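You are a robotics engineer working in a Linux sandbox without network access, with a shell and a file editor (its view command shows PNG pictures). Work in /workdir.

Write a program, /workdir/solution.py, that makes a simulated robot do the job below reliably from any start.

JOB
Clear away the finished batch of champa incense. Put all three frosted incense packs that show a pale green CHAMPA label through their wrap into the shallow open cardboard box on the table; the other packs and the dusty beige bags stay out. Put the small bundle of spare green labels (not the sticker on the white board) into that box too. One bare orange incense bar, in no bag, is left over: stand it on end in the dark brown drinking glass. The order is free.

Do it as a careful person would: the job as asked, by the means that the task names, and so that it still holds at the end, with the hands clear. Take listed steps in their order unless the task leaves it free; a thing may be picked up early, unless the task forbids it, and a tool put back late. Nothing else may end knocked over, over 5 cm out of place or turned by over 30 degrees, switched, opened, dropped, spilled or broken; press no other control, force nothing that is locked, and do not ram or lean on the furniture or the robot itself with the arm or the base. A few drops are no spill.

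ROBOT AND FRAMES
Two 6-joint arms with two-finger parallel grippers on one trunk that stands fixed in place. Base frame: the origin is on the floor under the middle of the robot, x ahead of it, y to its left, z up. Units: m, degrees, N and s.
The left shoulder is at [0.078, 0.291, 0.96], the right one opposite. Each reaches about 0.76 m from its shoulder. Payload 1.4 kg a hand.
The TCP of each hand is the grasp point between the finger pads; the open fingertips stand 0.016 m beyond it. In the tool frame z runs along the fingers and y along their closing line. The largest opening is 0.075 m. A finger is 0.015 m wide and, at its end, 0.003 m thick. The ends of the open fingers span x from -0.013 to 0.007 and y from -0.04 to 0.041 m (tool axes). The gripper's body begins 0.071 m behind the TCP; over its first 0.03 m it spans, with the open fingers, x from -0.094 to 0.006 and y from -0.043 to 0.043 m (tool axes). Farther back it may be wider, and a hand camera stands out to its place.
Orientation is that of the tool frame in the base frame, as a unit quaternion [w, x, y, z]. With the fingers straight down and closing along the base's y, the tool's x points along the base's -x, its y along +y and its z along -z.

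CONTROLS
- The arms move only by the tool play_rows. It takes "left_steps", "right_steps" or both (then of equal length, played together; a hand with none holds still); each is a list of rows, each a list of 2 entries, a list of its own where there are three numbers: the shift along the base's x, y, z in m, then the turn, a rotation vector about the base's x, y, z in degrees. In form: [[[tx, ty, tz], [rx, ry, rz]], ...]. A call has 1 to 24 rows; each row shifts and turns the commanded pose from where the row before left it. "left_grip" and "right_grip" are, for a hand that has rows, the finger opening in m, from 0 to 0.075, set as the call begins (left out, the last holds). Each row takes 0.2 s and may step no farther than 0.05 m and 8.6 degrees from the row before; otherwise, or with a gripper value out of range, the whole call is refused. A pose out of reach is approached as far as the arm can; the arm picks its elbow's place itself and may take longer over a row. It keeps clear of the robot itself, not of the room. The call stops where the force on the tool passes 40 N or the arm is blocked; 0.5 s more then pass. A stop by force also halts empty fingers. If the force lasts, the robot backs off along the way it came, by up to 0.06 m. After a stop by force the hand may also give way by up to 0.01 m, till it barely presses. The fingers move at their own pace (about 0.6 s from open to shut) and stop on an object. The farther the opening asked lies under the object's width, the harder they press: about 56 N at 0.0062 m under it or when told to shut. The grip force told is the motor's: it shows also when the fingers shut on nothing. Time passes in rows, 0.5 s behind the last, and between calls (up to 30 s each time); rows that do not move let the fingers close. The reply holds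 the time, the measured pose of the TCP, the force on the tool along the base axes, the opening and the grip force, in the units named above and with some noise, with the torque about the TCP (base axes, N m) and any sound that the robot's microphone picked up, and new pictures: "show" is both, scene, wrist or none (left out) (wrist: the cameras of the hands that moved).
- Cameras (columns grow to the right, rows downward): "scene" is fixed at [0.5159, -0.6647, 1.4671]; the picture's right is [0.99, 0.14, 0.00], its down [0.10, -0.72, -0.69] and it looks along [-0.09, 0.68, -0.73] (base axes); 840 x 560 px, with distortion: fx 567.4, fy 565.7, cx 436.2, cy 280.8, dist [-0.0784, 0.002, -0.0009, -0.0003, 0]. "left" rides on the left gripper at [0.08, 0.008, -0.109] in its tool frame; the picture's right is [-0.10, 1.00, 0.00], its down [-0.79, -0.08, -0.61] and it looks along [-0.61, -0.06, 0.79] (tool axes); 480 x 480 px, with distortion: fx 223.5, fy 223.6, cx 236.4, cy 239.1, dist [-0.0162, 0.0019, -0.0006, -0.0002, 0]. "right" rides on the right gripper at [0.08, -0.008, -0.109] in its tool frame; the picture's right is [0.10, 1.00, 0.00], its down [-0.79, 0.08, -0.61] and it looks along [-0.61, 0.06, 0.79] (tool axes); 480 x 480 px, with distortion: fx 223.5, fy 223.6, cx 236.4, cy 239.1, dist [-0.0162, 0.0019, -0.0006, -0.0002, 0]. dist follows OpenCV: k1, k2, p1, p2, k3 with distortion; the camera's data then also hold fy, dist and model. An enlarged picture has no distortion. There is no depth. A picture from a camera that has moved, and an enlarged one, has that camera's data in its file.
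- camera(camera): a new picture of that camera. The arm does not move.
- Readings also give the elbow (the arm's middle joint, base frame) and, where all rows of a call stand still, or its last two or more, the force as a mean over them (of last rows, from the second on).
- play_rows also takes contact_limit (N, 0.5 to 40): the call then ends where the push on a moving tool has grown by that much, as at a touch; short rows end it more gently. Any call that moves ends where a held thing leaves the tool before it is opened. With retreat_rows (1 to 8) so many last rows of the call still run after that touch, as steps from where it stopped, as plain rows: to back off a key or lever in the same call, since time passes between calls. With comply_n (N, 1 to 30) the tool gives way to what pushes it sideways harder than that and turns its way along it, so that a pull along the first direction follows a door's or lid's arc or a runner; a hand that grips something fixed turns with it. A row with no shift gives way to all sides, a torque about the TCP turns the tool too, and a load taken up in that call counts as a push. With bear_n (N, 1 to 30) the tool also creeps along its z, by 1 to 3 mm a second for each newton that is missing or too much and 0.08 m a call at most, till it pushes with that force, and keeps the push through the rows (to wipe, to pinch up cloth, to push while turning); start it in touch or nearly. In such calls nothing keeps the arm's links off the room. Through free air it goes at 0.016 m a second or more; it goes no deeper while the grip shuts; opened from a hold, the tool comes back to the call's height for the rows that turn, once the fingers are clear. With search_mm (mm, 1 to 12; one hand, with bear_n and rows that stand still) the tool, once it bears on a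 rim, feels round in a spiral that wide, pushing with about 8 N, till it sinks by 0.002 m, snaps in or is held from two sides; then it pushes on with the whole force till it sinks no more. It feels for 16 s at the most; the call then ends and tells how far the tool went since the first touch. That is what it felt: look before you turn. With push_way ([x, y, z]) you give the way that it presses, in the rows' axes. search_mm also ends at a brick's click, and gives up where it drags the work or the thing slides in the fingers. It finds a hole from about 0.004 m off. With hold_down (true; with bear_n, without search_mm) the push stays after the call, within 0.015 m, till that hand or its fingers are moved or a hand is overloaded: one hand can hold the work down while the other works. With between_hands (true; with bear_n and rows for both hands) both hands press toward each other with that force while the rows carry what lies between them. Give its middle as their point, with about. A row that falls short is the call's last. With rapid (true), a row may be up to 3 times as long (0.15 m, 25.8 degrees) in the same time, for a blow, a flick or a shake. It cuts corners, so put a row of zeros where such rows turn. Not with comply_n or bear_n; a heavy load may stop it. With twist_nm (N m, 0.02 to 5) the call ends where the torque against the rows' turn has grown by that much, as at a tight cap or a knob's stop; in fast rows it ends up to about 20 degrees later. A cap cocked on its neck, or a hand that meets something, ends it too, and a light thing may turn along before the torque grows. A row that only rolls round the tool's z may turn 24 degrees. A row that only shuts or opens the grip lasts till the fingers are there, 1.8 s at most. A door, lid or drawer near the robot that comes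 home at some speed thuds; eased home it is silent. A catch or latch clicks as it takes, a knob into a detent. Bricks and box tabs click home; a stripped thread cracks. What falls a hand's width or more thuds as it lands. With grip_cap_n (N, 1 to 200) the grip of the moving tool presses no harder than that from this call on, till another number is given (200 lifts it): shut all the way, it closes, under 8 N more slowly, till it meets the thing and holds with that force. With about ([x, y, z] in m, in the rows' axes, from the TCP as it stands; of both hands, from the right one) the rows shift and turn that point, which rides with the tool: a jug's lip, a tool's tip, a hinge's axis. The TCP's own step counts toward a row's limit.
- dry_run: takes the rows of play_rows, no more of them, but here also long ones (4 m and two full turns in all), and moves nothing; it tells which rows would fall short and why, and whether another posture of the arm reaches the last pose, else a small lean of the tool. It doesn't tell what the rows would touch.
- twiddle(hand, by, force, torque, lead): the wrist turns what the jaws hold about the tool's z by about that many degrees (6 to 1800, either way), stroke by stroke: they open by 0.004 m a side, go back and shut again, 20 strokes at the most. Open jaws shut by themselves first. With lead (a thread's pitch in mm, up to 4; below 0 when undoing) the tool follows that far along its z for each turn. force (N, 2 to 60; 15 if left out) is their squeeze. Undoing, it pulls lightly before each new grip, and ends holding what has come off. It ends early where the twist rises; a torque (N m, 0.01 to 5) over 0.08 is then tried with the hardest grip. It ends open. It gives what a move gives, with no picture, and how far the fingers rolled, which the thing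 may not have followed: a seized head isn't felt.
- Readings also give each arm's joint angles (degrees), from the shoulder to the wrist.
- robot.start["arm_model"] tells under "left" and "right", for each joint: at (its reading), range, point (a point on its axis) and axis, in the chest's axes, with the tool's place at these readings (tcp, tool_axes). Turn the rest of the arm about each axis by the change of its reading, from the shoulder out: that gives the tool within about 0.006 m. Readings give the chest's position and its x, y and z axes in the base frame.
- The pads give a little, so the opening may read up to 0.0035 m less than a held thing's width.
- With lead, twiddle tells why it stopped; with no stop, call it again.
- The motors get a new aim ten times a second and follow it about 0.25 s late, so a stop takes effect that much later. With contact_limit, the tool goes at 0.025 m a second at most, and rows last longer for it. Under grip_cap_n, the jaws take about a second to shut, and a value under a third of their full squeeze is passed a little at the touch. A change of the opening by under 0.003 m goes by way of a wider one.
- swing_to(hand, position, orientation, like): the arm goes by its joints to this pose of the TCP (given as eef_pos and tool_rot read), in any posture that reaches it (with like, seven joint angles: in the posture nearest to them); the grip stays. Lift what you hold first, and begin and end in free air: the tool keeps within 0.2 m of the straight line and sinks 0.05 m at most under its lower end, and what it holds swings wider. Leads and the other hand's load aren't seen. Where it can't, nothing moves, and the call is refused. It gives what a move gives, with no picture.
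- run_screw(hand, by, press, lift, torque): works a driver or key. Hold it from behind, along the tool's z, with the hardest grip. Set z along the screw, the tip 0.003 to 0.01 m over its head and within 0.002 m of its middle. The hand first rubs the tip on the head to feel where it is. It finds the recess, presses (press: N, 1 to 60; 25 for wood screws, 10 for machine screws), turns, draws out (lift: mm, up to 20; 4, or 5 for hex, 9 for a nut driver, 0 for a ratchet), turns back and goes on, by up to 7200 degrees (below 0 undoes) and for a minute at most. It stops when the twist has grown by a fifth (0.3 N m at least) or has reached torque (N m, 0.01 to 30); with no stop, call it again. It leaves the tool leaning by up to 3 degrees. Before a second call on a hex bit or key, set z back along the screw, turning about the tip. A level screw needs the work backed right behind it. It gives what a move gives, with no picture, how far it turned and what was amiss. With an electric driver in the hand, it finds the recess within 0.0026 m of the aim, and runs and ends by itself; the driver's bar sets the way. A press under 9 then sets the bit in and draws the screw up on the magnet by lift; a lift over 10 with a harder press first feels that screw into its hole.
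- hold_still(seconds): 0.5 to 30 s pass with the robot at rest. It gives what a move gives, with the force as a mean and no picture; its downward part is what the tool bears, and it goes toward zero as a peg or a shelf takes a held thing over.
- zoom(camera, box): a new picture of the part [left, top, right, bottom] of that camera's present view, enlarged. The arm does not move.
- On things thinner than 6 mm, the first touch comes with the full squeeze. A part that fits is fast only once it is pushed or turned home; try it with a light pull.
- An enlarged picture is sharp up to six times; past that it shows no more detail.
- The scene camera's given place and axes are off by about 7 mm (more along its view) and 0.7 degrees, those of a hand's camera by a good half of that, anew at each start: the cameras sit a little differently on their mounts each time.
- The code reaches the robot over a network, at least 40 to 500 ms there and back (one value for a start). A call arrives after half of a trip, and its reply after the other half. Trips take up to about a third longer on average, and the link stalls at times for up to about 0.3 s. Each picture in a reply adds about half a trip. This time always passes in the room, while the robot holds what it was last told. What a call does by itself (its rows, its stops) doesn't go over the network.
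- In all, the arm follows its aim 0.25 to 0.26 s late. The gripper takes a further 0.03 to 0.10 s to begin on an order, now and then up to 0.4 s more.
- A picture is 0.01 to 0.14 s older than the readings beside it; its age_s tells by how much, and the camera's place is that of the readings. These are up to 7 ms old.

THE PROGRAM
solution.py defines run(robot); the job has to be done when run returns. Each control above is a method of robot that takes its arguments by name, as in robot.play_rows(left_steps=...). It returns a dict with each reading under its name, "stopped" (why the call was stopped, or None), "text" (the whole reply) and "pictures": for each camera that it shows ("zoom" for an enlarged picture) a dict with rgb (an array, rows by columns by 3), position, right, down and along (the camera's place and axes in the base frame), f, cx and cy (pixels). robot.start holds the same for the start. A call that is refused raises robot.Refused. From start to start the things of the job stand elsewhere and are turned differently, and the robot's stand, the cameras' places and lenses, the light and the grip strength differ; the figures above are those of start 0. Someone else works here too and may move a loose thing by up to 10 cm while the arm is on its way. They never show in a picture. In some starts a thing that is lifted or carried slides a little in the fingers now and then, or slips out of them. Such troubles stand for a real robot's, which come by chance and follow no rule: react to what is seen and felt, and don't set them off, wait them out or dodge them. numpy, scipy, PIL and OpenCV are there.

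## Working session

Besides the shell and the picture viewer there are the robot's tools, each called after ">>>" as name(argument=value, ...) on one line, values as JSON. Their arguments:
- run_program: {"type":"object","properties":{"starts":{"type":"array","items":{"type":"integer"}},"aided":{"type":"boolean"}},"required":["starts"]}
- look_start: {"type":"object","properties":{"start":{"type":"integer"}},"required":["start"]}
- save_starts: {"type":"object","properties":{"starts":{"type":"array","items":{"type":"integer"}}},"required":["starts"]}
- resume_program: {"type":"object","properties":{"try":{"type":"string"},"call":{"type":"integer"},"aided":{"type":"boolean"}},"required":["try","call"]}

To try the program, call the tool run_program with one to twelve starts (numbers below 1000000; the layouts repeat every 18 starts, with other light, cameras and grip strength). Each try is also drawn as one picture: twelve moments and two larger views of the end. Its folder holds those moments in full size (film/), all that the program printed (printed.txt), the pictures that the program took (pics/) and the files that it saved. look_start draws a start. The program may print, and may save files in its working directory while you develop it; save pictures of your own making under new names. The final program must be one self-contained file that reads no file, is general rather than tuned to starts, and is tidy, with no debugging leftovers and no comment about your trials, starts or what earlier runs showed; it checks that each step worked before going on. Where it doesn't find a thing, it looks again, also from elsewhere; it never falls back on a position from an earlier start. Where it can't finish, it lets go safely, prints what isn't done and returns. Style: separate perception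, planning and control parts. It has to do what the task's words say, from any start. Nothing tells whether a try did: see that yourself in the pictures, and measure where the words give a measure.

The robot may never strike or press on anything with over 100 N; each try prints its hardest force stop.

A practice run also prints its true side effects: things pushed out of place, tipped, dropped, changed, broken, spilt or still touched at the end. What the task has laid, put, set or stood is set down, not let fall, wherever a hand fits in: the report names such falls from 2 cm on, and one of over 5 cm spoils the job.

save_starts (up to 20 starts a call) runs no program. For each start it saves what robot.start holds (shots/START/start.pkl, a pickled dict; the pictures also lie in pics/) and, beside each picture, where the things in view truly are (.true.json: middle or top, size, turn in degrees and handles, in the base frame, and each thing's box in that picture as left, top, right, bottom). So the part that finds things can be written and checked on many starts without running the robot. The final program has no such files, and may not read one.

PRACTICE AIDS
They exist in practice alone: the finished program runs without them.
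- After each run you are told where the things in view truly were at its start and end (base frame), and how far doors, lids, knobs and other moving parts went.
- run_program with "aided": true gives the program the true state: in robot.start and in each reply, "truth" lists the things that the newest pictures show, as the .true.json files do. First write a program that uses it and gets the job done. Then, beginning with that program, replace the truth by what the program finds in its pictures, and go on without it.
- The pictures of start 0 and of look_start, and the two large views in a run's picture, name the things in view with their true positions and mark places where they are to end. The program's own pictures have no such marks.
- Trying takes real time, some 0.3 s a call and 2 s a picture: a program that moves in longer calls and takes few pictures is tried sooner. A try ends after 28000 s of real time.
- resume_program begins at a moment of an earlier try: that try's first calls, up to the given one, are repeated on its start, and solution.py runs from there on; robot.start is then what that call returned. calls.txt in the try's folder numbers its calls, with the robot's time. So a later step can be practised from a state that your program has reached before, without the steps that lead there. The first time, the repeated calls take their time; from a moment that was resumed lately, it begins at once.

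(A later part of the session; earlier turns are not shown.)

View /workdir/runs/012_start72/film.png

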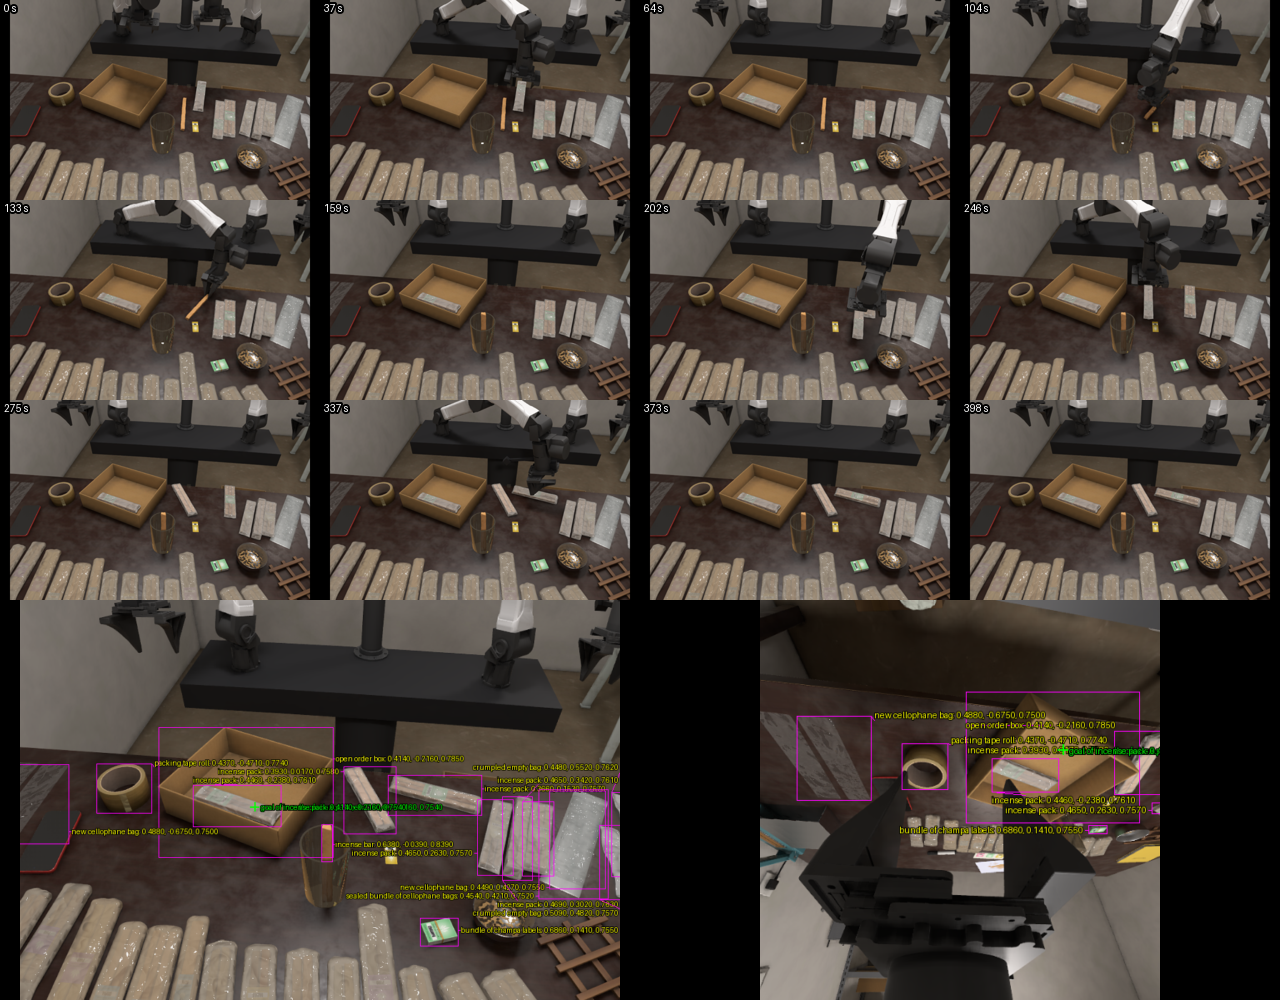

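```bash
cd /workdir; cat src/30_things.py
```

```text
# ======================================================================================
# Perception: finding the things
# ======================================================================================

@dataclass(frozen=True, eq=False)
class Thing:
    """A block or an upright round thing on a level surface; `heading` is that of its length."""
    kind: str
    centre: np.ndarray
    heading: float
    size: tuple                              # length, width, height
    score: float = 1.0
    foot: float = TABLE_Z
    view: View = None                        # the picture that it was found in

    @property
    def axes(self):
        return np.array([unit(self.heading), unit(self.heading + np.pi / 2)])

    def local(self, places):
        return (np.asarray(places)[..., :2] - self.centre) @ self.axes.T

    def outside(self, places):
        """How far places lie outside its outline (below zero: inside)."""
        if self.kind in ROUND:
            return np.linalg.norm(self.local(places), axis=-1) - self.size[0] / 2
        excess = np.abs(self.local(places)) - np.array(self.size[:2]) / 2
        return np.linalg.norm(np.maximum(excess, 0), axis=-1) + np.minimum(excess.max(-1), 0)

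    def spine(self, count=9):
        return self.centre + np.outer(np.linspace(-0.5, 0.5, count) * self.size[0], self.axes[0])

    def corners(self):
        signs = np.array([(1, 1), (1, -1), (-1, -1), (-1, 1)])
        return self.centre + signs * np.array(self.size[:2]) / 2 @ self.axes


SIZES = {"pack": (0.183, 0.038, 0.014), "bar": (0.17, 0.014, 0.011), "bundle": (0.048, 0.034, 0.011),
         "box": (0.26, 0.22, 0.07), "glass": (0.075, 0.075, 0.125), "bowl": (0.094, 0.094, 0.041)}
ROUND = ("glass", "bowl")
BOX_WALL = 0.005
BOX_FLOOR = TABLE_Z + 0.004
GLASS_FLOOR = TABLE_Z + 0.004


class Strips:
    """Means of a feature over rectangles that lie at a fixed offset from every cell of a raster."""

    def __init__(self, features, seen, source, grid, reach):
        corner = source.cell(grid.place((0, 0)))
        self.warp = np.c_[(source.axes @ grid.axes.T)[::-1, ::-1], corner[::-1]]
        self.features, self.grid, self.pad = features, grid, int(reach / grid.step) + 2
        self.shape = tuple(n - 2 * self.pad for n in grid.shape)
        self.turned = {"seen": (self._turn(seen) > 0.99).astype(np.float32)}
        self.means = {}

    def mean(self, name, along, across):
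        """NaN where less than half of the rectangle is seen."""
        (i, rows), (j, columns) = (self._span(*sorted(limits)) for limits in (along, across))
        if (name, rows, columns) not in self.means:
            if name not in self.turned:
                self.turned[name] = self._turn(self.features[name]) * self.turned["seen"]
            share, total = (cv2.blur(self.turned[n], (columns, rows), anchor=(0, 0)) for n in ("seen", name))
            self.means[name, rows, columns] = total / np.where(share > 0.5, share, np.float32("nan"))
        return self.means[name, rows, columns][i:i + self.shape[0], j:j + self.shape[1]]

    def _turn(self, values):
        return cv2.warpAffine(values.astype(np.float32), self.warp, self.grid.shape[::-1],
                              flags=cv2.INTER_LINEAR | cv2.WARP_INVERSE_MAP)

    def _span(self, low, high):
        count = int(round((high - low) / self.grid.step + 1e-6)) + 1
        return self.pad + int(round((low + high) / 2 / self.grid.step - (count - 1) / 2)), count


def colour_features(rgb, seen, step):
    """Brightness without glints, three hues, and the dark lines that seams and outlines make."""
    logs = log_colour(rgb)
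    red, green, blue = np.moveaxis(logs, -1, 0)

    def disc(diameter):
        return cv2.getStructuringElement(cv2.MORPH_ELLIPSE, (max(3, int(diameter / step) | 1),) * 2)

    light = logs.mean(2)
    calm = cv2.morphologyEx(light, cv2.MORPH_OPEN, disc(0.005))
    seam = np.clip(cv2.dilate(np.where(seen, calm, 0), disc(0.007)) - light - 0.03, 0, 0.12) / 0.12
    ridge = cv2.morphologyEx(light, cv2.MORPH_TOPHAT, disc(0.012))
    rim = np.tanh(ridge / 0.15) * np.clip((red - blue) / 0.45, 0, 1)
    return {"light": light, "calm": calm, "green": green - red, "warm": red - blue,
            "yellow": green - blue, "orange": red + 1.5 * (red - blue), "seam": seam, "rim": rim}


def average(parts, default):
    return np.mean([np.nan_to_num(part, nan=default) for part in parts], 0)


def pieces(half, count):
    limits = np.linspace(-half, half, count + 1)
    return list(zip(limits, limits[1:]))


def bar_score(strips, size):
    """An orange strip, set off from both sides all along and from beyond its ends."""
    half, core = size[0] / 2, (-0.005, 0.005)
    parts = []
    for along in pieces(half - 0.004, 4):
        beside = np.fmax(*(strips.mean("orange", along, (s * 0.011, s * 0.016)) for s in (-1, 1)))
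        parts.append(np.tanh(strips.mean("orange", along, core) - beside))
    ends = [np.tanh(0.6 * (strips.mean("orange", (s * (half - 0.012), s * half), core)
                           - strips.mean("orange", (s * (half + 0.001), s * (half + 0.013)), core)))
            for s in (-1, 1)]
    hue = np.clip(np.minimum(strips.mean("warm", (-half, half), core) / 0.5,
                             strips.mean("yellow", (-half, half), core) / 0.25), 0, 1)
    return hue * (0.7 * average(parts, 0.4) + 0.3 * average(ends, 0.2))


def bundle_score(strips, size):
    """A patch that is greener and brighter than what lies on each of its four sides."""
    along, across = (-size[0] / 2, size[0] / 2), (-size[1] / 2, size[1] / 2)
    sides = [((s * (along[1] + 0.001), s * (along[1] + 0.009)), across) for s in (-1, 1)]
    sides += [(along, (s * (across[1] + 0.001), s * (across[1] + 0.009))) for s in (-1, 1)]

    def tone(*where):
        return (2.0 * strips.mean("green", *where) + 0.25 * strips.mean("light", *where)
                - 0.3 * strips.mean("warm", *where))

    inside = tone(along, across)
    contrasts = np.array([np.nan_to_num(np.tanh(inside - tone(*side)), nan=0.2) for side in sides])
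    return (0.4 * contrasts.mean(0) + 0.6 * contrasts.min(0)
            + np.clip(strips.mean("green", along, across), -0.3, 0.15))


def box_score(strips, size):
    """A thin light line of cardboard all round."""
    parts = []
    for axis, sign in itertools.product((0, 1), (-1, 1)):
        middle = size[axis] / 2 - 0.002
        for piece in pieces(size[1 - axis] / 2 - 0.01, 3):
            def line(offset):
                band = (sign * (middle + offset),) * 2
                return strips.mean("rim", *((band, piece) if axis == 0 else (piece, band)))

            parts.append(np.fmax(line(-0.001), line(0.001)) - np.fmin(line(-0.008), line(0.008)))
    return average(parts, 0.25)


def label_contrast(strips, size):
    """How much greener a pack's greenest label-sized part is than the parts next to that."""
    across = (0.004 - size[1] / 2, size[1] / 2 - 0.004)
    best = np.full(strips.shape, -1, np.float32)
    for middle in np.arange(-0.048, 0.049, 0.008):
        label = np.fmin(*(strips.mean("green", (middle - 0.02, middle + 0.02), (0, a)) for a in across))
        rest = np.fmax(*(strips.mean("green", (middle + s * 0.028, middle + s * 0.044), across) for s in (-1, 1)))
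        best = np.fmax(best, label - rest)
    return best


def wrap_score(strips, size):
    """A light, colourless strip with a seam or an outline along both sides and a step at its ends."""
    half, side = size[0] / 2, size[1] / 2
    core = (0.006 - side, side - 0.006)
    lines = [strips.mean("seam", along, (s * side,) * 2) for along in pieces(half - 0.01, 2) for s in (-1, 1)]
    ends = [np.tanh((strips.mean("calm", (s * (half - 0.012), s * (half - 0.001)), core)
                     - strips.mean("calm", (s * half, s * (half + 0.01)), core)) / 0.4) for s in (-1, 1)]
    rough = strips.mean("seam", (0.01 - half, half - 0.01), (0.004 - side, side - 0.004))
    tinted = np.clip(strips.mean("warm", (-half, half), core) - 0.25, 0, 1)
    return 0.6 * average(lines, 0.3) + 0.4 * average(ends, 0.2) - 0.8 * rough - 2 * tinted


def pack_score(strips, size):
    return wrap_score(strips, size) + np.clip(label_contrast(strips, size) / 0.05, 0, 1) - 1


@dataclass(frozen=True)
class Model:
    """How a kind of thing is looked for."""
    score: callable
    level: float                             # the height above its foot at which its outline is true
    coarse_step: float
    coarse_turn: float
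    least: float                             # the least score of one that is known to be there
    sure: float                              # the least score of one that is found anew
    widths: tuple = ()


MODELS = {"bar": Model(bar_score, 0.0055, 0.003, 4 * DEG, 0.45, 0.5),
          "bundle": Model(bundle_score, 0.007, 0.003, 15 * DEG, 0.3, 0.35),
          "box": Model(box_score, 0.07, 0.003, 2 * DEG, 0.4, 0.5),
          "pack": Model(pack_score, 0.009, 0.002, 3 * DEG, 0.3, 0.58, (0.034, 0.037, 0.04, 0.043))}


def scan(view, kind, centre, span, step, headings, widths, foot, keep=1):
    """The best poses of a thing whose middle lies within `span` (x, y) round `centre`."""
    model, (length, _, height) = MODELS[kind], SIZES[kind]
    reach = length / 2 + 0.016
    source = Grid(centre, np.array(span) + 2 * np.hypot(reach, max(widths) / 2 + 0.016), step)
    rgb, seen = view.ortho(source, foot + model.level)
    features = colour_features(rgb, seen, step)
    found = []
    for heading in headings:
        turned = np.abs([unit(heading), unit(heading + np.pi / 2)]) @ span
        grid = Grid(centre, turned + 2 * (reach + 3 * step), step, heading)
        strips = Strips(features, seen, source, grid, reach)
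        for width in widths:
            scores = np.nan_to_num(model.score(strips, (length, width)), nan=-1)
            peaks = np.argwhere((scores == cv2.dilate(scores, np.ones((7, 7)))) & (scores > 0.15))
            for peak in sorted(map(tuple, peaks), key=lambda p: -scores[p])[:2 * keep]:
                place = grid.place(refine_peak(scores, peak) + strips.pad)
                if (np.abs(place - centre) <= np.array(span) / 2).all():
                    found.append(Thing(kind, place, wrap(heading, np.pi), (length, width, height),
                                       float(scores[peak]), foot))
    return distinct(found)[:keep]


def overlap(thing, other):
    return (other.outside(thing.spine()) < 0.3 * thing.size[1]).mean() >= 0.3


def distinct(things):
    """The best-scoring things that do not lie on one another, best first."""
    kept = []
    for thing in sorted(things, key=lambda t: -t.score):
        if not any(overlap(thing, other) for other in kept):
            kept.append(thing)
    return kept


def refit(view, thing, shift=0.012, swing=4 * DEG):
    """The thing's exact pose near where it is believed to be, or None if it is not there."""
    model = MODELS[thing.kind]
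    fine_turn = model.coarse_turn / 4
    swing = max(swing, model.coarse_turn)
    step = 0.0015 if thing.kind == "box" else 0.001
    best = scan(view, thing.kind, thing.centre, (2 * shift, 2 * shift), step,
                thing.heading + np.arange(-swing, swing + 1e-6, fine_turn),
                model.widths or thing.size[1:2], thing.foot)
    return best[0] if best and best[0].score > model.least else None


def search(view, kind, area, keep):
    """Rough poses of the likeliest things of a kind anywhere in an area."""
    model, (x0, x1, y0, y1) = MODELS[kind], area
    return scan(view, kind, np.array([x0 + x1, y0 + y1]) / 2, (x1 - x0, y1 - y0), model.coarse_step,
                np.arange(0, np.pi, model.coarse_turn), SIZES[kind][1:2], TABLE_Z, keep)


def ring_scores(view, kind, grid):
    """For each cell, how well the edges round it follow the rim of a round thing standing there."""
    diameter, _, height = SIZES[kind]
    rgb, seen = view.ortho(grid, TABLE_Z + height)
    logs = cv2.GaussianBlur(log_colour(rgb), (0, 0), 0.7)
    planes = np.dstack([logs.mean(2), 1.5 * (logs[..., 0] - logs[..., 2]), 1.5 * (logs[..., 1] - logs[..., 0])])
    slope = np.gradient(planes, grid.step, axis=0) + 1j * np.gradient(planes, grid.step, axis=1)
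    seen = cv2.erode(seen.astype(np.uint8), np.ones((5, 5)))
    edges = seen * (slope ** 2).sum(2) / ((np.abs(slope) ** 2).sum(2) + 20.0 ** 2)
    span = np.arange(-int(diameter / grid.step), int(diameter / grid.step) + 1) * grid.step
    offsets = span[:, None] + 1j * span
    ring = np.clip((0.003 - np.abs(np.abs(offsets) - diameter / 2 + 0.0012)) / grid.step + 0.5, 0, 1)
    kernel = ring / ring.sum() * np.exp(2j * np.angle(offsets))

    def gathered(values, weights):
        return cv2.filter2D(values.astype(np.float32), -1, weights.astype(np.float32), borderType=cv2.BORDER_CONSTANT)

    fit = gathered(edges.real, kernel.real) + gathered(edges.imag, kernel.imag)
    return fit / np.maximum(gathered(seen, np.abs(kernel)), 0.7)


def wall_score(view, glass):
    """How well straight edges run down both sides of a rim, as they do on a glass but not on a bowl."""
    sight = glass.centre - view.pose()[0][:2]
    across = np.array([-sight[1], sight[0]]) / np.linalg.norm(sight)
    shares = np.linspace(0.05, 0.55, 30)[:, None]
    radii = glass.size[0] / 2 - 0.0055 * (1 - shares) + np.linspace(-0.007, 0.007, 15)
    edges = []
    for side in (-1, 1):
        places = glass.centre + side * radii[..., None] * across
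        rgb, seen = view.sample(at_height(places, TABLE_Z + glass.size[2] * shares))
        steps = log_colour(rgb[:, 3:]) - log_colour(rgb[:, :-3])
        steps = np.dstack([steps.mean(2), 2 * (steps[..., 0] - steps[..., 2])])
        steps *= seen[:, 3:, None] / np.sqrt((steps ** 2).sum(2, keepdims=True) + 0.08 ** 2)
        edges.append(np.linalg.norm(steps.mean(0), axis=1).max())
    return float(min(edges))


def find_rings(view, kind, area, least):
    """Rims at the height and of the size of a kind of round thing, best first."""
    grid = Grid.over(np.array(area) + [-0.05, 0.05, -0.05, 0.05], 0.0015)
    scores = ring_scores(view, kind, grid)
    peaks = np.argwhere((scores == cv2.dilate(scores, np.ones((61, 61)))) & (scores > least))
    rings = [Thing(kind, grid.place(refine_peak(scores, peak)), 0.0, SIZES[kind], float(scores[peak]))
             for peak in map(tuple, peaks)]
    return sorted((ring for ring in rings if within(ring.centre, area)), key=lambda ring: -ring.score)


def rim_contrast(view, ring):
    """How much lighter a rim is than what shows inside it."""
    places = ring.centre + np.array([0.005, 0.01, 0.015, 0.02, 0.036])[:, None, None] * unit(np.arange(60) * np.pi / 30)
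    light = log_colour(view.sample(at_height(places, TABLE_Z + ring.size[2]))[0]).mean(2)
    return float(np.median(light[-1]) - np.median(light[:-1]))


def find_glass(view, area):
    """The best rim that has tall straight walls under it and is not filled with something light."""
    rings = [ring for ring in find_rings(view, "glass", area, 0.5) if wall_score(view, ring) > 0.72]
    return max(rings, default=None,
               key=lambda ring: ring.score + wall_score(view, ring) + min(rim_contrast(view, ring), 0))


def within(place, area):
    return area[0] <= place[0] <= area[1] and area[2] <= place[1] <= area[3]


def around(place, reach):
    return place[0] - reach, place[0] + reach, place[1] - reach, place[1] + reach


def find_box(view, area):
    """The box, sought round the largest light patch of cardboard colour."""
    grid = Grid.over(area, 0.005)
    rgb, seen = view.ortho(grid, TABLE_Z + SIZES["box"][2])
    logs = log_colour(rgb)
    cardboard = seen * (logs[..., 0] - logs[..., 2] > 0.5) * rgb[..., 0]
    middle = cv2.GaussianBlur(cardboard, (0, 0), 0.07 / grid.step, borderType=cv2.BORDER_CONSTANT)
    rough = search(view, "box", around(grid.place(np.unravel_index(middle.argmax(), grid.shape)), 0.11), 1)
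    box = refit(view, rough[0]) if rough else None
    return box if box and box.score > MODELS["box"].sure else None


def likeness(first, second, thing, reach=0.0):
    """How alike a thing's place looks in two views, up to a small shift; -1 if too little is seen."""
    grid = Grid(thing.centre, np.array(thing.size[:2]) + 0.024 + 2 * reach, 0.0015, thing.heading)
    planes, sight = [], []
    for view in (first, second):
        rgb, seen = view.ortho(grid, thing.foot + 0.7 * thing.size[2])
        red, green, blue = np.moveaxis(cv2.morphologyEx(log_colour(rgb), cv2.MORPH_OPEN, np.ones((3, 3))), -1, 0)
        looks = np.dstack([(red + green + blue) / 3, red - blue, 2 * (green - red)])
        planes.append(blur_seen(looks, seen, 1.0) - blur_seen(looks, seen, 0.012 / grid.step))
        sight.append(seen)
    pad = int(reach / grid.step)
    rows, columns = np.array(grid.shape) - 2 * pad
    fixed, best = np.s_[pad:pad + rows, pad:pad + columns], -1.0
    for i, j in itertools.product(range(2 * pad + 1), repeat=2):
        both = sight[0][fixed] & sight[1][i:i + rows, j:j + columns]
        if both.mean() > 0.2:
            a, b = planes[0][fixed][both], planes[1][i:i + rows, j:j + columns][both]
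            best = max(best, float((a * b).sum() / np.sqrt((a * a).sum() * (b * b).sum() + 1e-9)))
    return best


def bar_contrast(view, feet, tops, shares):
    """How well an orange bar from each foot to its top stands out, along these shares of it."""
    origin = view.pose()[0]
    across = np.cross(tops - feet, feet - origin)
    across /= np.linalg.norm(across, axis=1, keepdims=True)
    spine = feet[:, None] + shares[:, None] * (tops - feet)[:, None]
    offsets = np.array([-0.0135, -0.004, 0.0, 0.004, 0.0135])
    points = spine[:, :, None] + offsets[:, None] * across[:, None, None]
    rgb, _ = view.sample(points.reshape(len(feet), -1, 3), 0.001 / view.pixel_size(feet[0]))
    logs = log_colour(rgb).reshape(len(feet), len(shares), len(offsets), 3)
    looks = np.stack([logs[..., 0], 2 * (logs[..., 0] - logs[..., 2])], -1)
    core = looks[:, :, 1:4]
    own = np.median(core[:, shares > 0], axis=(1, 2))[:, None, None]
    unlike = np.tanh(np.linalg.norm(looks - own, axis=-1) / 0.35)
    sides = unlike[:, shares > 0][..., [0, 4]].mean((1, 2)) - 1.5 * unlike[:, shares > 0, 1:4].mean((1, 2))
    end = unlike[:, shares < 0, 1:4].mean((1, 2)) if (shares < 0).any() else sides
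    return np.clip(own[:, 0, 0, 1] / 1.2, 0, 1) * (0.6 * sides + 0.4 * end)


def find_bar_foot(view, foot, top):
    """How far across the line of sight a hanging bar's foot lies from where it is expected."""
    across = np.linalg.svd((foot - view.pose()[0])[None])[2][1:]
    steps = np.arange(-0.036, 0.037, 0.0015)
    shifts = np.array(list(itertools.product(steps, steps))) @ across
    shares = np.r_[np.linspace(-0.11, -0.06, 4), np.linspace(0.03, 0.15, 6), np.linspace(0.2, 0.6, 8)]
    scores = bar_contrast(view, foot + shifts, top + 0.7 * shifts, shares)
    scores -= 0.05 * (np.linalg.norm(shifts, axis=1) / 0.03) ** 2
    return shifts[scores.argmax()], float(scores.max())


def bar_in_glass(view, glass):
    """How well a bar that stands or leans in the glass shows round the height of the rim."""
    places = np.array(list(itertools.product(np.arange(-0.036, 0.037, 0.003), repeat=2)))
    places = places[np.linalg.norm(places, axis=1) < 0.036]
    feet = np.vstack([at_height(glass.centre - share * places, GLASS_FLOOR) for share in (-0.5, 0, 0.5)])
    ways = np.tile(at_height(glass.centre + places, TABLE_Z + glass.size[2]), (3, 1)) - feet
    tops = feet + SIZES["bar"][0] * ways / np.linalg.norm(ways, axis=1, keepdims=True)
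    return float(bar_contrast(view, feet, tops, np.linspace(0.72, 0.97, 10)).max())


def covers_box_floor(view, box, thing):
    """The share of a thing's expected outline, as far as the walls show it, that is not cardboard."""
    grid = Grid(thing.centre, np.array(thing.size[:2]) + 0.02, 0.002, thing.heading)
    z = thing.foot + thing.size[2]
    rgb, seen = view.ortho(grid, z)
    origin = view.pose()[0]
    at_rim = grid.places() + (origin[:2] - grid.places()) * (TABLE_Z + box.size[2] - z) / (origin[2] - z)
    seen &= box.outside(at_rim) < -0.008
    logs = log_colour(rgb[seen])
    return float(np.mean(logs[:, 0] - logs[:, 2] < 0.45)) if seen.mean() > 0.2 else None


def pack_freshness(view, pack):
    """Green of a pack's label less the beige of its wrap: high for CHAMPA, low for the dusty bags."""
    grid = Grid(pack.centre, (pack.size[0] - 0.03, 0.02), 0.002, pack.heading)
    rgb, seen = view.ortho(grid, pack.foot + pack.size[2])
    if seen.mean() < 0.5:
        return -1.0
    red, green, blue = log_colour(rgb[seen]).T
    return float(np.percentile(green - red, 88) - np.median(red - blue))


def find_table_edge(views):
    """The x of the table's near edge: the long line across that all views agree on."""
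    grid = Grid.over((0.15, 0.44, -0.45, 0.45), 0.002)
    lines = 0
    for view in views:
        rgb, seen = view.ortho(grid, TABLE_Z)
        logs = cv2.blur(log_colour(rgb), (9, 1))
        planes = np.dstack([logs.mean(2), 4 * (logs[..., 1] - logs[..., 0])])
        steps = np.tanh(np.linalg.norm(planes[4:] - planes[:-4], axis=2) / 0.25) * (seen[4:] & seen[:-4])
        steps -= ndimage.median_filter(steps, (15, 1))
        rows, columns = np.indices(steps.shape)
        slanted = [ndimage.map_coordinates(steps, [rows + slope * (columns - grid.middle[1]), columns], order=1)
                   for slope in np.linspace(-0.03, 0.03, 13)]
        lines = lines + np.mean(slanted, 2).max(0)
    edges = grid.place(np.c_[np.arange(len(lines)) + 2, np.zeros(len(lines))])[:, 0]
    return float(edges[np.argmax(lines * (edges > STAND_EDGE + 0.025))])


def block_points(thing, margin=0.0):
    """The corners of a block, or points round the top and foot of a round thing."""
    if thing.kind in ROUND:
        outline = thing.centre + (thing.size[0] / 2 + margin) * unit(np.arange(16) * np.pi / 8)
    else:
        outline = replace(thing, size=tuple(np.array(thing.size) + 2 * margin)).corners()
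    return np.vstack([at_height(outline, thing.foot), at_height(outline, thing.foot + thing.size[2])])


class Clutter:
    """Where unnamed things lie on the table.

    The table is dark and the things on it are light, but so is its sheen.  Sheen moves with the
    viewpoint, so a place is bare if any view shows it dark, and stays so while it looks the same.
    """

    def __init__(self, edge):
        self.grid = Grid.over(WORK_AREA, 0.002)
        self.on_table = self.grid.places()[..., 0] > edge
        self.taken = self.on_table.copy()
        self.last_light = np.full(self.grid.shape, np.nan)
        self.named = np.zeros(self.grid.shape, bool)

    def update(self, scene_view, other_views, things):
        light, dark, seen = self._look(scene_view, things)
        change = light - self.last_light
        change -= np.nanmedian(change[seen & self.on_table]) if np.isfinite(change[seen]).any() else 0
        arrived = ndimage.binary_opening(seen & ~dark & (change > 0.3), iterations=2)
        named = np.any([t.outside(self.grid.places()) < 0.007 for t in things] + [~self.on_table], 0)
        stayed = seen & (np.abs(change) < 0.12)
        self.taken = (self.taken | arrived | self.named & stayed) & ~dark & ~named
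        self.last_light, self.named = np.where(seen, light, self.last_light), named
        self.clear(other_views, things)

    def clear(self, views, things):
        for view in views:
            self.taken &= ~self._look(view, things)[1]
        self.taken = ndimage.binary_opening(self.taken, iterations=2)

    def _look(self, view, things):
        rgb, seen = view.ortho(self.grid, TABLE_Z + 0.007)
        origin = view.pose()[0]
        for thing in things:
            if thing.size[2] > 0.03:
                points = block_points(thing, 0.004)
                stretch = (origin[2] - TABLE_Z) / np.maximum(origin[2] - points[:, 2:], 0.02)
                shadow = self.grid.cell(origin + (points - origin) * stretch)[:, ::-1].astype(np.int32)
                seen &= cv2.fillConvexPoly(np.ones(seen.shape, np.uint8), cv2.convexHull(shadow), 0) > 0
        logs = log_colour(rgb)
        light = logs.mean(2)
        if (seen & self.on_table).sum() < 1000:
            return light, np.zeros_like(seen), np.zeros_like(seen)
        low, high = np.percentile(light[seen & self.on_table], (20, 97))
        tinted = logs[..., 0] - logs[..., 2] > 0.55
        return light, seen & (light < low + np.where(tinted, 0.25, 0.6) * (high - low)), seen
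```

```bash
cd /workdir; cat src/20_views.py
```

```text
# ======================================================================================
# Perception: pictures, their resampling onto level planes, and the cameras' true places
# ======================================================================================

class Grid:
    """A raster over a level rectangle; rows run along its heading, columns to the left of it."""

    def __init__(self, centre, size, step, heading=0.0):
        self.step, self.heading = step, heading
        self.shape = tuple(int(round(s / step)) | 1 for s in size)
        self.centre = np.array(centre[:2], float)
        self.axes = np.array([unit(heading), unit(heading + np.pi / 2)])
        self.middle = (np.array(self.shape) - 1) / 2

    @classmethod
    def over(cls, area, step):
        x0, x1, y0, y1 = area
        return cls(((x0 + x1) / 2, (y0 + y1) / 2), (x1 - x0, y1 - y0), step)

    def place(self, cells):
        return self.centre + (np.asarray(cells) - self.middle) * self.step @ self.axes

    def cell(self, places):
        return (np.asarray(places)[..., :2] - self.centre) @ self.axes.T / self.step + self.middle

    def places(self):
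        return self.place(np.moveaxis(np.indices(self.shape), 0, -1))


class Rig:
    """How far a camera's carrier truly lies from where it is read.

    For the scene camera the error is a rotation vector and a shift; for a hand's camera it is
    an offset of each joint of its arm.
    """

    def __init__(self):
        self.error = np.zeros(6)


class View:
    """One picture, the pose that it was taken from, and which of its pixels the robot hides."""

    def __init__(self, picture, camera, rig, reply):
        self.camera, self.rig, self.own_error = camera, rig, np.zeros(6)
        self.focal = np.array([picture["f"], picture.get("fy", picture["f"])], float)
        self.middle = np.array([picture["cx"], picture["cy"]], float)
        self.distortion = list(picture.get("dist", [0, 0, 0, 0, 0]))
        self.read_origin = np.array(picture["position"], float)
        self.read_axes = np.array([picture["right"], picture["down"], picture["along"]], float).T
        if camera in HANDS:
            self.tool = read_pose(reply, camera)
            self.joints = arm_joints(camera, *self.tool)
        rgb = np.asarray(picture["rgb"], np.uint8)
        self.pixels = np.dstack([rgb, np.full(rgb.shape[:2], 255, np.uint8)])
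        self._hide_robot(reply)

    def pose(self, error=None):
        """The camera's true origin and axes."""
        error = self.rig.error + self.own_error if error is None else error
        if self.camera not in HANDS:
            return self.read_origin + error[3:], turn(error[:3]) @ self.read_axes
        position, axes = arm_pose(self.camera, self.joints + error)
        rotation = axes @ self.tool[1].T
        return position + rotation @ (self.read_origin - self.tool[0]), rotation @ self.read_axes

    def project(self, points, error=None):
        origin, axes = self.pose(error)
        local = (np.asarray(points) - origin) @ axes
        depth = np.maximum(local[..., 2], 1e-4)
        x, y = local[..., 0] / depth, local[..., 1] / depth
        k1, k2, p1, p2, _ = self.distortion
        r2 = np.minimum(x * x + y * y, 3.0)
        gain = 1 + k1 * r2 + k2 * r2 * r2
        x, y = (x * gain + 2 * p1 * np.clip(x * y, -3, 3) + p2 * (r2 + 2 * np.minimum(x * x, 3)),
                y * gain + 2 * p2 * np.clip(x * y, -3, 3) + p1 * (r2 + 2 * np.minimum(y * y, 3)))
        return np.clip(np.stack([x, y], -1) * self.focal + self.middle, -9999, 9999)

    def sample(self, points, blur=0.0):
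        """Colours at an array of points (two leading axes), and whether each is truly seen."""
        pixels = cv2.GaussianBlur(self.pixels, (0, 0), blur) if blur > 0.4 else self.pixels
        taken = cv2.remap(pixels, self.project(points).astype(np.float32), None, cv2.INTER_LINEAR)
        return taken[..., :3].astype(np.float32), taken[..., 3] > 240

    def ortho(self, grid, z):
        """The picture as it would look from straight above if all lay at height z."""
        return self.sample(at_height(grid.places(), z), 0.4 * grid.step / self.pixel_size(grid.centre))

    def pixel_size(self, place):
        origin, axes = self.pose()
        return max((at_height(place, TABLE_Z) - origin) @ axes[:, 2], 0.15) / self.focal[0]

    def hide(self, points, margin=2, error=None):
        """Mark the outline of these points as hidden."""
        mask = np.ascontiguousarray(self.pixels[..., 3])
        hull = cv2.convexHull(self.project(np.reshape(points, (-1, 3)), error).astype(np.int32))
        cv2.fillConvexPoly(mask, hull, 0)
        cv2.polylines(mask, [hull], True, 0, 2 * margin)
        self.pixels[..., 3] = mask

    def _hide_robot(self, reply):
        origin, axes = self.pose()
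        circle = unit(np.arange(12) * np.pi / 6)
        for hand in HANDS:
            if hand == self.camera:
                position, tool = self.tool
                for side in (-1, 1):
                    rings = position + finger_rings(reply[hand + "_grip_width"], side) @ tool.T
                    for k in range(len(rings) - 1):
                        self.hide(rings[k:k + 2], int(0.045 * self.focal[0]), np.zeros(6))
                plate = np.array(list(itertools.product((-0.094, 0.01), (-0.06, 0.06), (-0.07, -0.1))))
                self.hide(position + plate @ tool.T, 8, np.zeros(6))
                continue
            for *centre, radius in arm_spheres(reply, hand):
                ray = centre - origin
                if ray @ axes[:, 2] > 1.2 * radius:
                    across = np.linalg.svd(ray[None])[2][1:]
                    self.hide(centre + 1.05 * radius * circle @ across)


def blur_seen(values, seen, sigma):
    """A Gaussian mean over the seen cells alone."""
    weight = cv2.GaussianBlur(seen.astype(np.float32), (0, 0), sigma) + 1e-4
    if values.ndim == 3:
        seen, weight = seen[..., None], weight[..., None]
    return cv2.GaussianBlur((values * seen).astype(np.float32), (0, 0), sigma) / weight


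def log_colour(rgb):
    return np.log(rgb + 6.0)


def texture(view, grid, z, bare):
    """Fine pattern of brightness and of red against green; if `bare`, of the dark table alone."""
    rgb, seen = view.ortho(grid, z)
    logs = log_colour(rgb)
    planes = np.dstack([logs.mean(2), 3 * (logs[..., 0] - logs[..., 1])])
    if bare and seen.any():
        light = planes[..., 0]
        steep = np.hypot(*np.gradient(light)) / grid.step > 60
        things = (light > np.percentile(light[seen], 25) + 0.7) | steep
        seen &= ~ndimage.binary_dilation(things & seen, iterations=2)
    fine = blur_seen(planes, seen, 0.002 / grid.step) - blur_seen(planes, seen, 0.010 / grid.step)
    contrast = np.sqrt(blur_seen(fine * fine, seen, 0.008 / grid.step) + 0.03 ** 2)
    return (fine / contrast * seen[..., None]).astype(np.float32), seen


class Registration:
    """Finds the cameras' true poses by matching hand pictures of the table with scene pictures."""

    THINGS_Z = TABLE_Z + 0.009
    SCENE_SPREAD = np.array([0.6 * DEG] * 3 + [0.007] * 3)
    ARM_SPREAD = np.array([1.2, 2.5, 2.5, 3.5, 2.0, 3.5]) * DEG
    POSTURE_SPREAD = np.array([0.3, 0.35, 0.4, 0.8, 0.6, 0.5]) * DEG
    TOOL_SPREAD = 0.006
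    # From coarse to fine: the raster's step, a patch's size, how far it is sought, a match's doubt.
    LEVELS = ((0.004, 0.09, 0.1, 0.008), (0.003, 0.07, 0.03, 0.004),
              (0.002, 0.05, 0.012, 0.002), (0.002, 0.05, 0.008, 0.0012))

    def __init__(self, rigs):
        self.rigs = rigs
        self.matches = {}                    # hand view -> (scene view, both views' rays, which are bare)

    def calibrate(self, scene, views):
        """Find the errors of all three cameras from a scene picture and hand pictures."""
        for *level, slack in self.LEVELS:
            for view in views:
                self._match_all(scene, view, *level)
            self._solve_all(views, slack)

    def locate(self, scene, view):
        """Find the error of one hand picture against the calibrated scene camera."""
        spread = 2 * self.POSTURE_SPREAD
        for *level, slack in self.LEVELS[1:]:
            self._match_all(scene, view, *level)

            def residuals(scaled):
                return np.r_[scaled, self._strain(view, scene.rig.error, view.rig.error + scaled * spread, slack)]

            view.own_error = least_squares(residuals, view.own_error / spread, max_nfev=30).x * spread
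        support = self.support(view)
        if support < 8:
            view.own_error = np.zeros(6)
        del self.matches[view]
        return support

    def _match_all(self, scene, view, step, patch, reach):
        kinds = (False, True) if reach < 0.02 else (False,)
        found = [self._match(scene, view, step, patch, reach, bare) for bare in kinds]
        self.matches[view] = (scene, *(np.concatenate(part) for part in zip(*found)))

    def _match(self, scene, view, step, patch, reach, bare):
        grid, z = Grid(view.tool[0], (0.9, 1.0), step), TABLE_Z if bare else self.THINGS_Z
        (fixed, fixed_seen), (moving, moving_seen) = (texture(v, grid, z, bare) for v in (scene, view))
        half, search = int(patch / step / 2), int(reach / step)
        origin = view.pose()[0]
        found = []
        for i, j in itertools.product(*(range(half + search, n - half - search, half) for n in grid.shape)):
            box = np.s_[i - half:i + half + 1, j - half:j + half + 1]
            oblique = np.linalg.norm(grid.place((i, j)) - origin[:2]) / (origin[2] - TABLE_Z)
            if oblique > 1.9 or min(moving_seen[box].mean(), fixed_seen[box].mean()) < 0.55:
                continue
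            around = fixed[i - half - search:i + half + search + 1, j - half - search:j + half + search + 1]
            scores = cv2.matchTemplate(around, moving[box], cv2.TM_CCOEFF_NORMED)
            peak = np.unravel_index(scores.argmax(), scores.shape)
            if scores[peak] > 0.4 and all(0 < p < 2 * search for p in peak):
                found.append((i, j, *(refine_peak(scores, peak) - search)))
        found = np.array(found).reshape(-1, 4)
        if search * step > 0.05 and len(found):
            found = found[self._consensus(found, 0.012 / step)]
        places = grid.place(found[:, :2] + found[:, 2:]), grid.place(found[:, :2])
        rays = [(at_height(p, z) - v.pose()[0]) @ v.pose()[1] for p, v in zip(places, (scene, view))]
        return (*rays, np.full(len(found), bare))

    @staticmethod
    def _consensus(found, tolerance):
        """The matches that agree with the best-supported smooth field of shifts."""
        random = np.random.default_rng(0)
        basis = np.c_[found[:, :2] - found[:, :2].mean(0), np.ones(len(found))]
        best = np.zeros(len(found), bool)
        for _ in range(600):
            some = random.integers(len(found), size=3)
            model = np.linalg.lstsq(basis[some], found[some, 2:], rcond=None)[0]
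            agree = np.linalg.norm(basis @ model - found[:, 2:], axis=1) < tolerance
            if np.abs(model[:2]).max() < 0.3 and agree.sum() > best.sum():
                best = agree
        return best

    def _misses(self, view, scene_error, hand_error, slack):
        """How far the matched rays miss each other, allowing for the unknown height of things."""
        scene, *rays, bare = self.matches[view]
        z, doubt = np.where(bare, TABLE_Z, self.THINGS_Z)[:, None], np.where(bare, 0.0, 0.02)
        hits, leans = [], []
        for camera, error, ray in zip((scene, view), (scene_error, hand_error), rays):
            origin, axes = camera.pose(error)
            ray = ray @ axes.T
            leans.append(ray[:, :2] / np.minimum(ray[:, 2:], -1e-3))
            hits.append(origin[:2] + leans[-1] * (z - origin[2]))
        miss, parallax = hits[0] - hits[1], leans[0] - leans[1]
        length = np.linalg.norm(parallax, axis=1) + 1e-6
        along = parallax / length[:, None]
        return np.c_[(miss * along).sum(1) / np.hypot(slack, doubt * length),
                     (miss[:, 0] * along[:, 1] - miss[:, 1] * along[:, 0]) / slack]

    def _strain(self, view, scene_error, hand_error, slack):
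        """The misses, with the large ones of false matches toned down."""
        miss = self._misses(view, scene_error, hand_error, slack)
        size = np.linalg.norm(miss, axis=1, keepdims=True) + 1e-9
        return (0.5 * miss / size * np.sqrt(4 * np.log1p(size ** 2 / 4))).ravel()

    def _solve_all(self, views, slack):
        names = ("scene",) + HANDS
        spread = np.array([self.SCENE_SPREAD] + [self.ARM_SPREAD] * 2 + [self.POSTURE_SPREAD] * len(views))

        def residuals(scaled):
            errors = scaled.reshape(-1, 6) * spread
            parts = [scaled]
            for view, own in zip(views, errors[3:]):
                error = errors[names.index(view.camera)] + own
                parts.append((arm_pose(view.camera, view.joints + error)[0] - view.tool[0]) / self.TOOL_SPREAD)
                parts.append(self._strain(view, errors[0], error, slack))
            return np.concatenate(parts)

        start = np.array([self.rigs[n].error for n in names] + [v.own_error for v in views])
        errors = least_squares(residuals, (start / spread).ravel(), max_nfev=30).x.reshape(-1, 6) * spread
        for name, error in zip(names, errors):
            self.rigs[name].error = error
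        for view, error in zip(views, errors[3:]):
            view.own_error = error

    def support(self, view):
        """How many of a hand picture's matches fit the solution."""
        misses = self._misses(view, self.rigs["scene"].error, view.rig.error + view.own_error, 0.0015)
        return int((np.linalg.norm(misses, axis=1) < 1.5).sum())


def refine_peak(scores, peak):
    """The place of a maximum between the cells, from a parabola along each axis."""
    place = np.array(peak, float)
    for axis, step in enumerate(np.eye(scores.ndim, dtype=int)):
        if 0 < peak[axis] < scores.shape[axis] - 1:
            before, here, after = (scores[tuple(peak + k * step)] for k in (-1, 0, 1))
            place[axis] += (before - after) / (2 * min(before - 2 * here + after, -1e-9))
    return place
```

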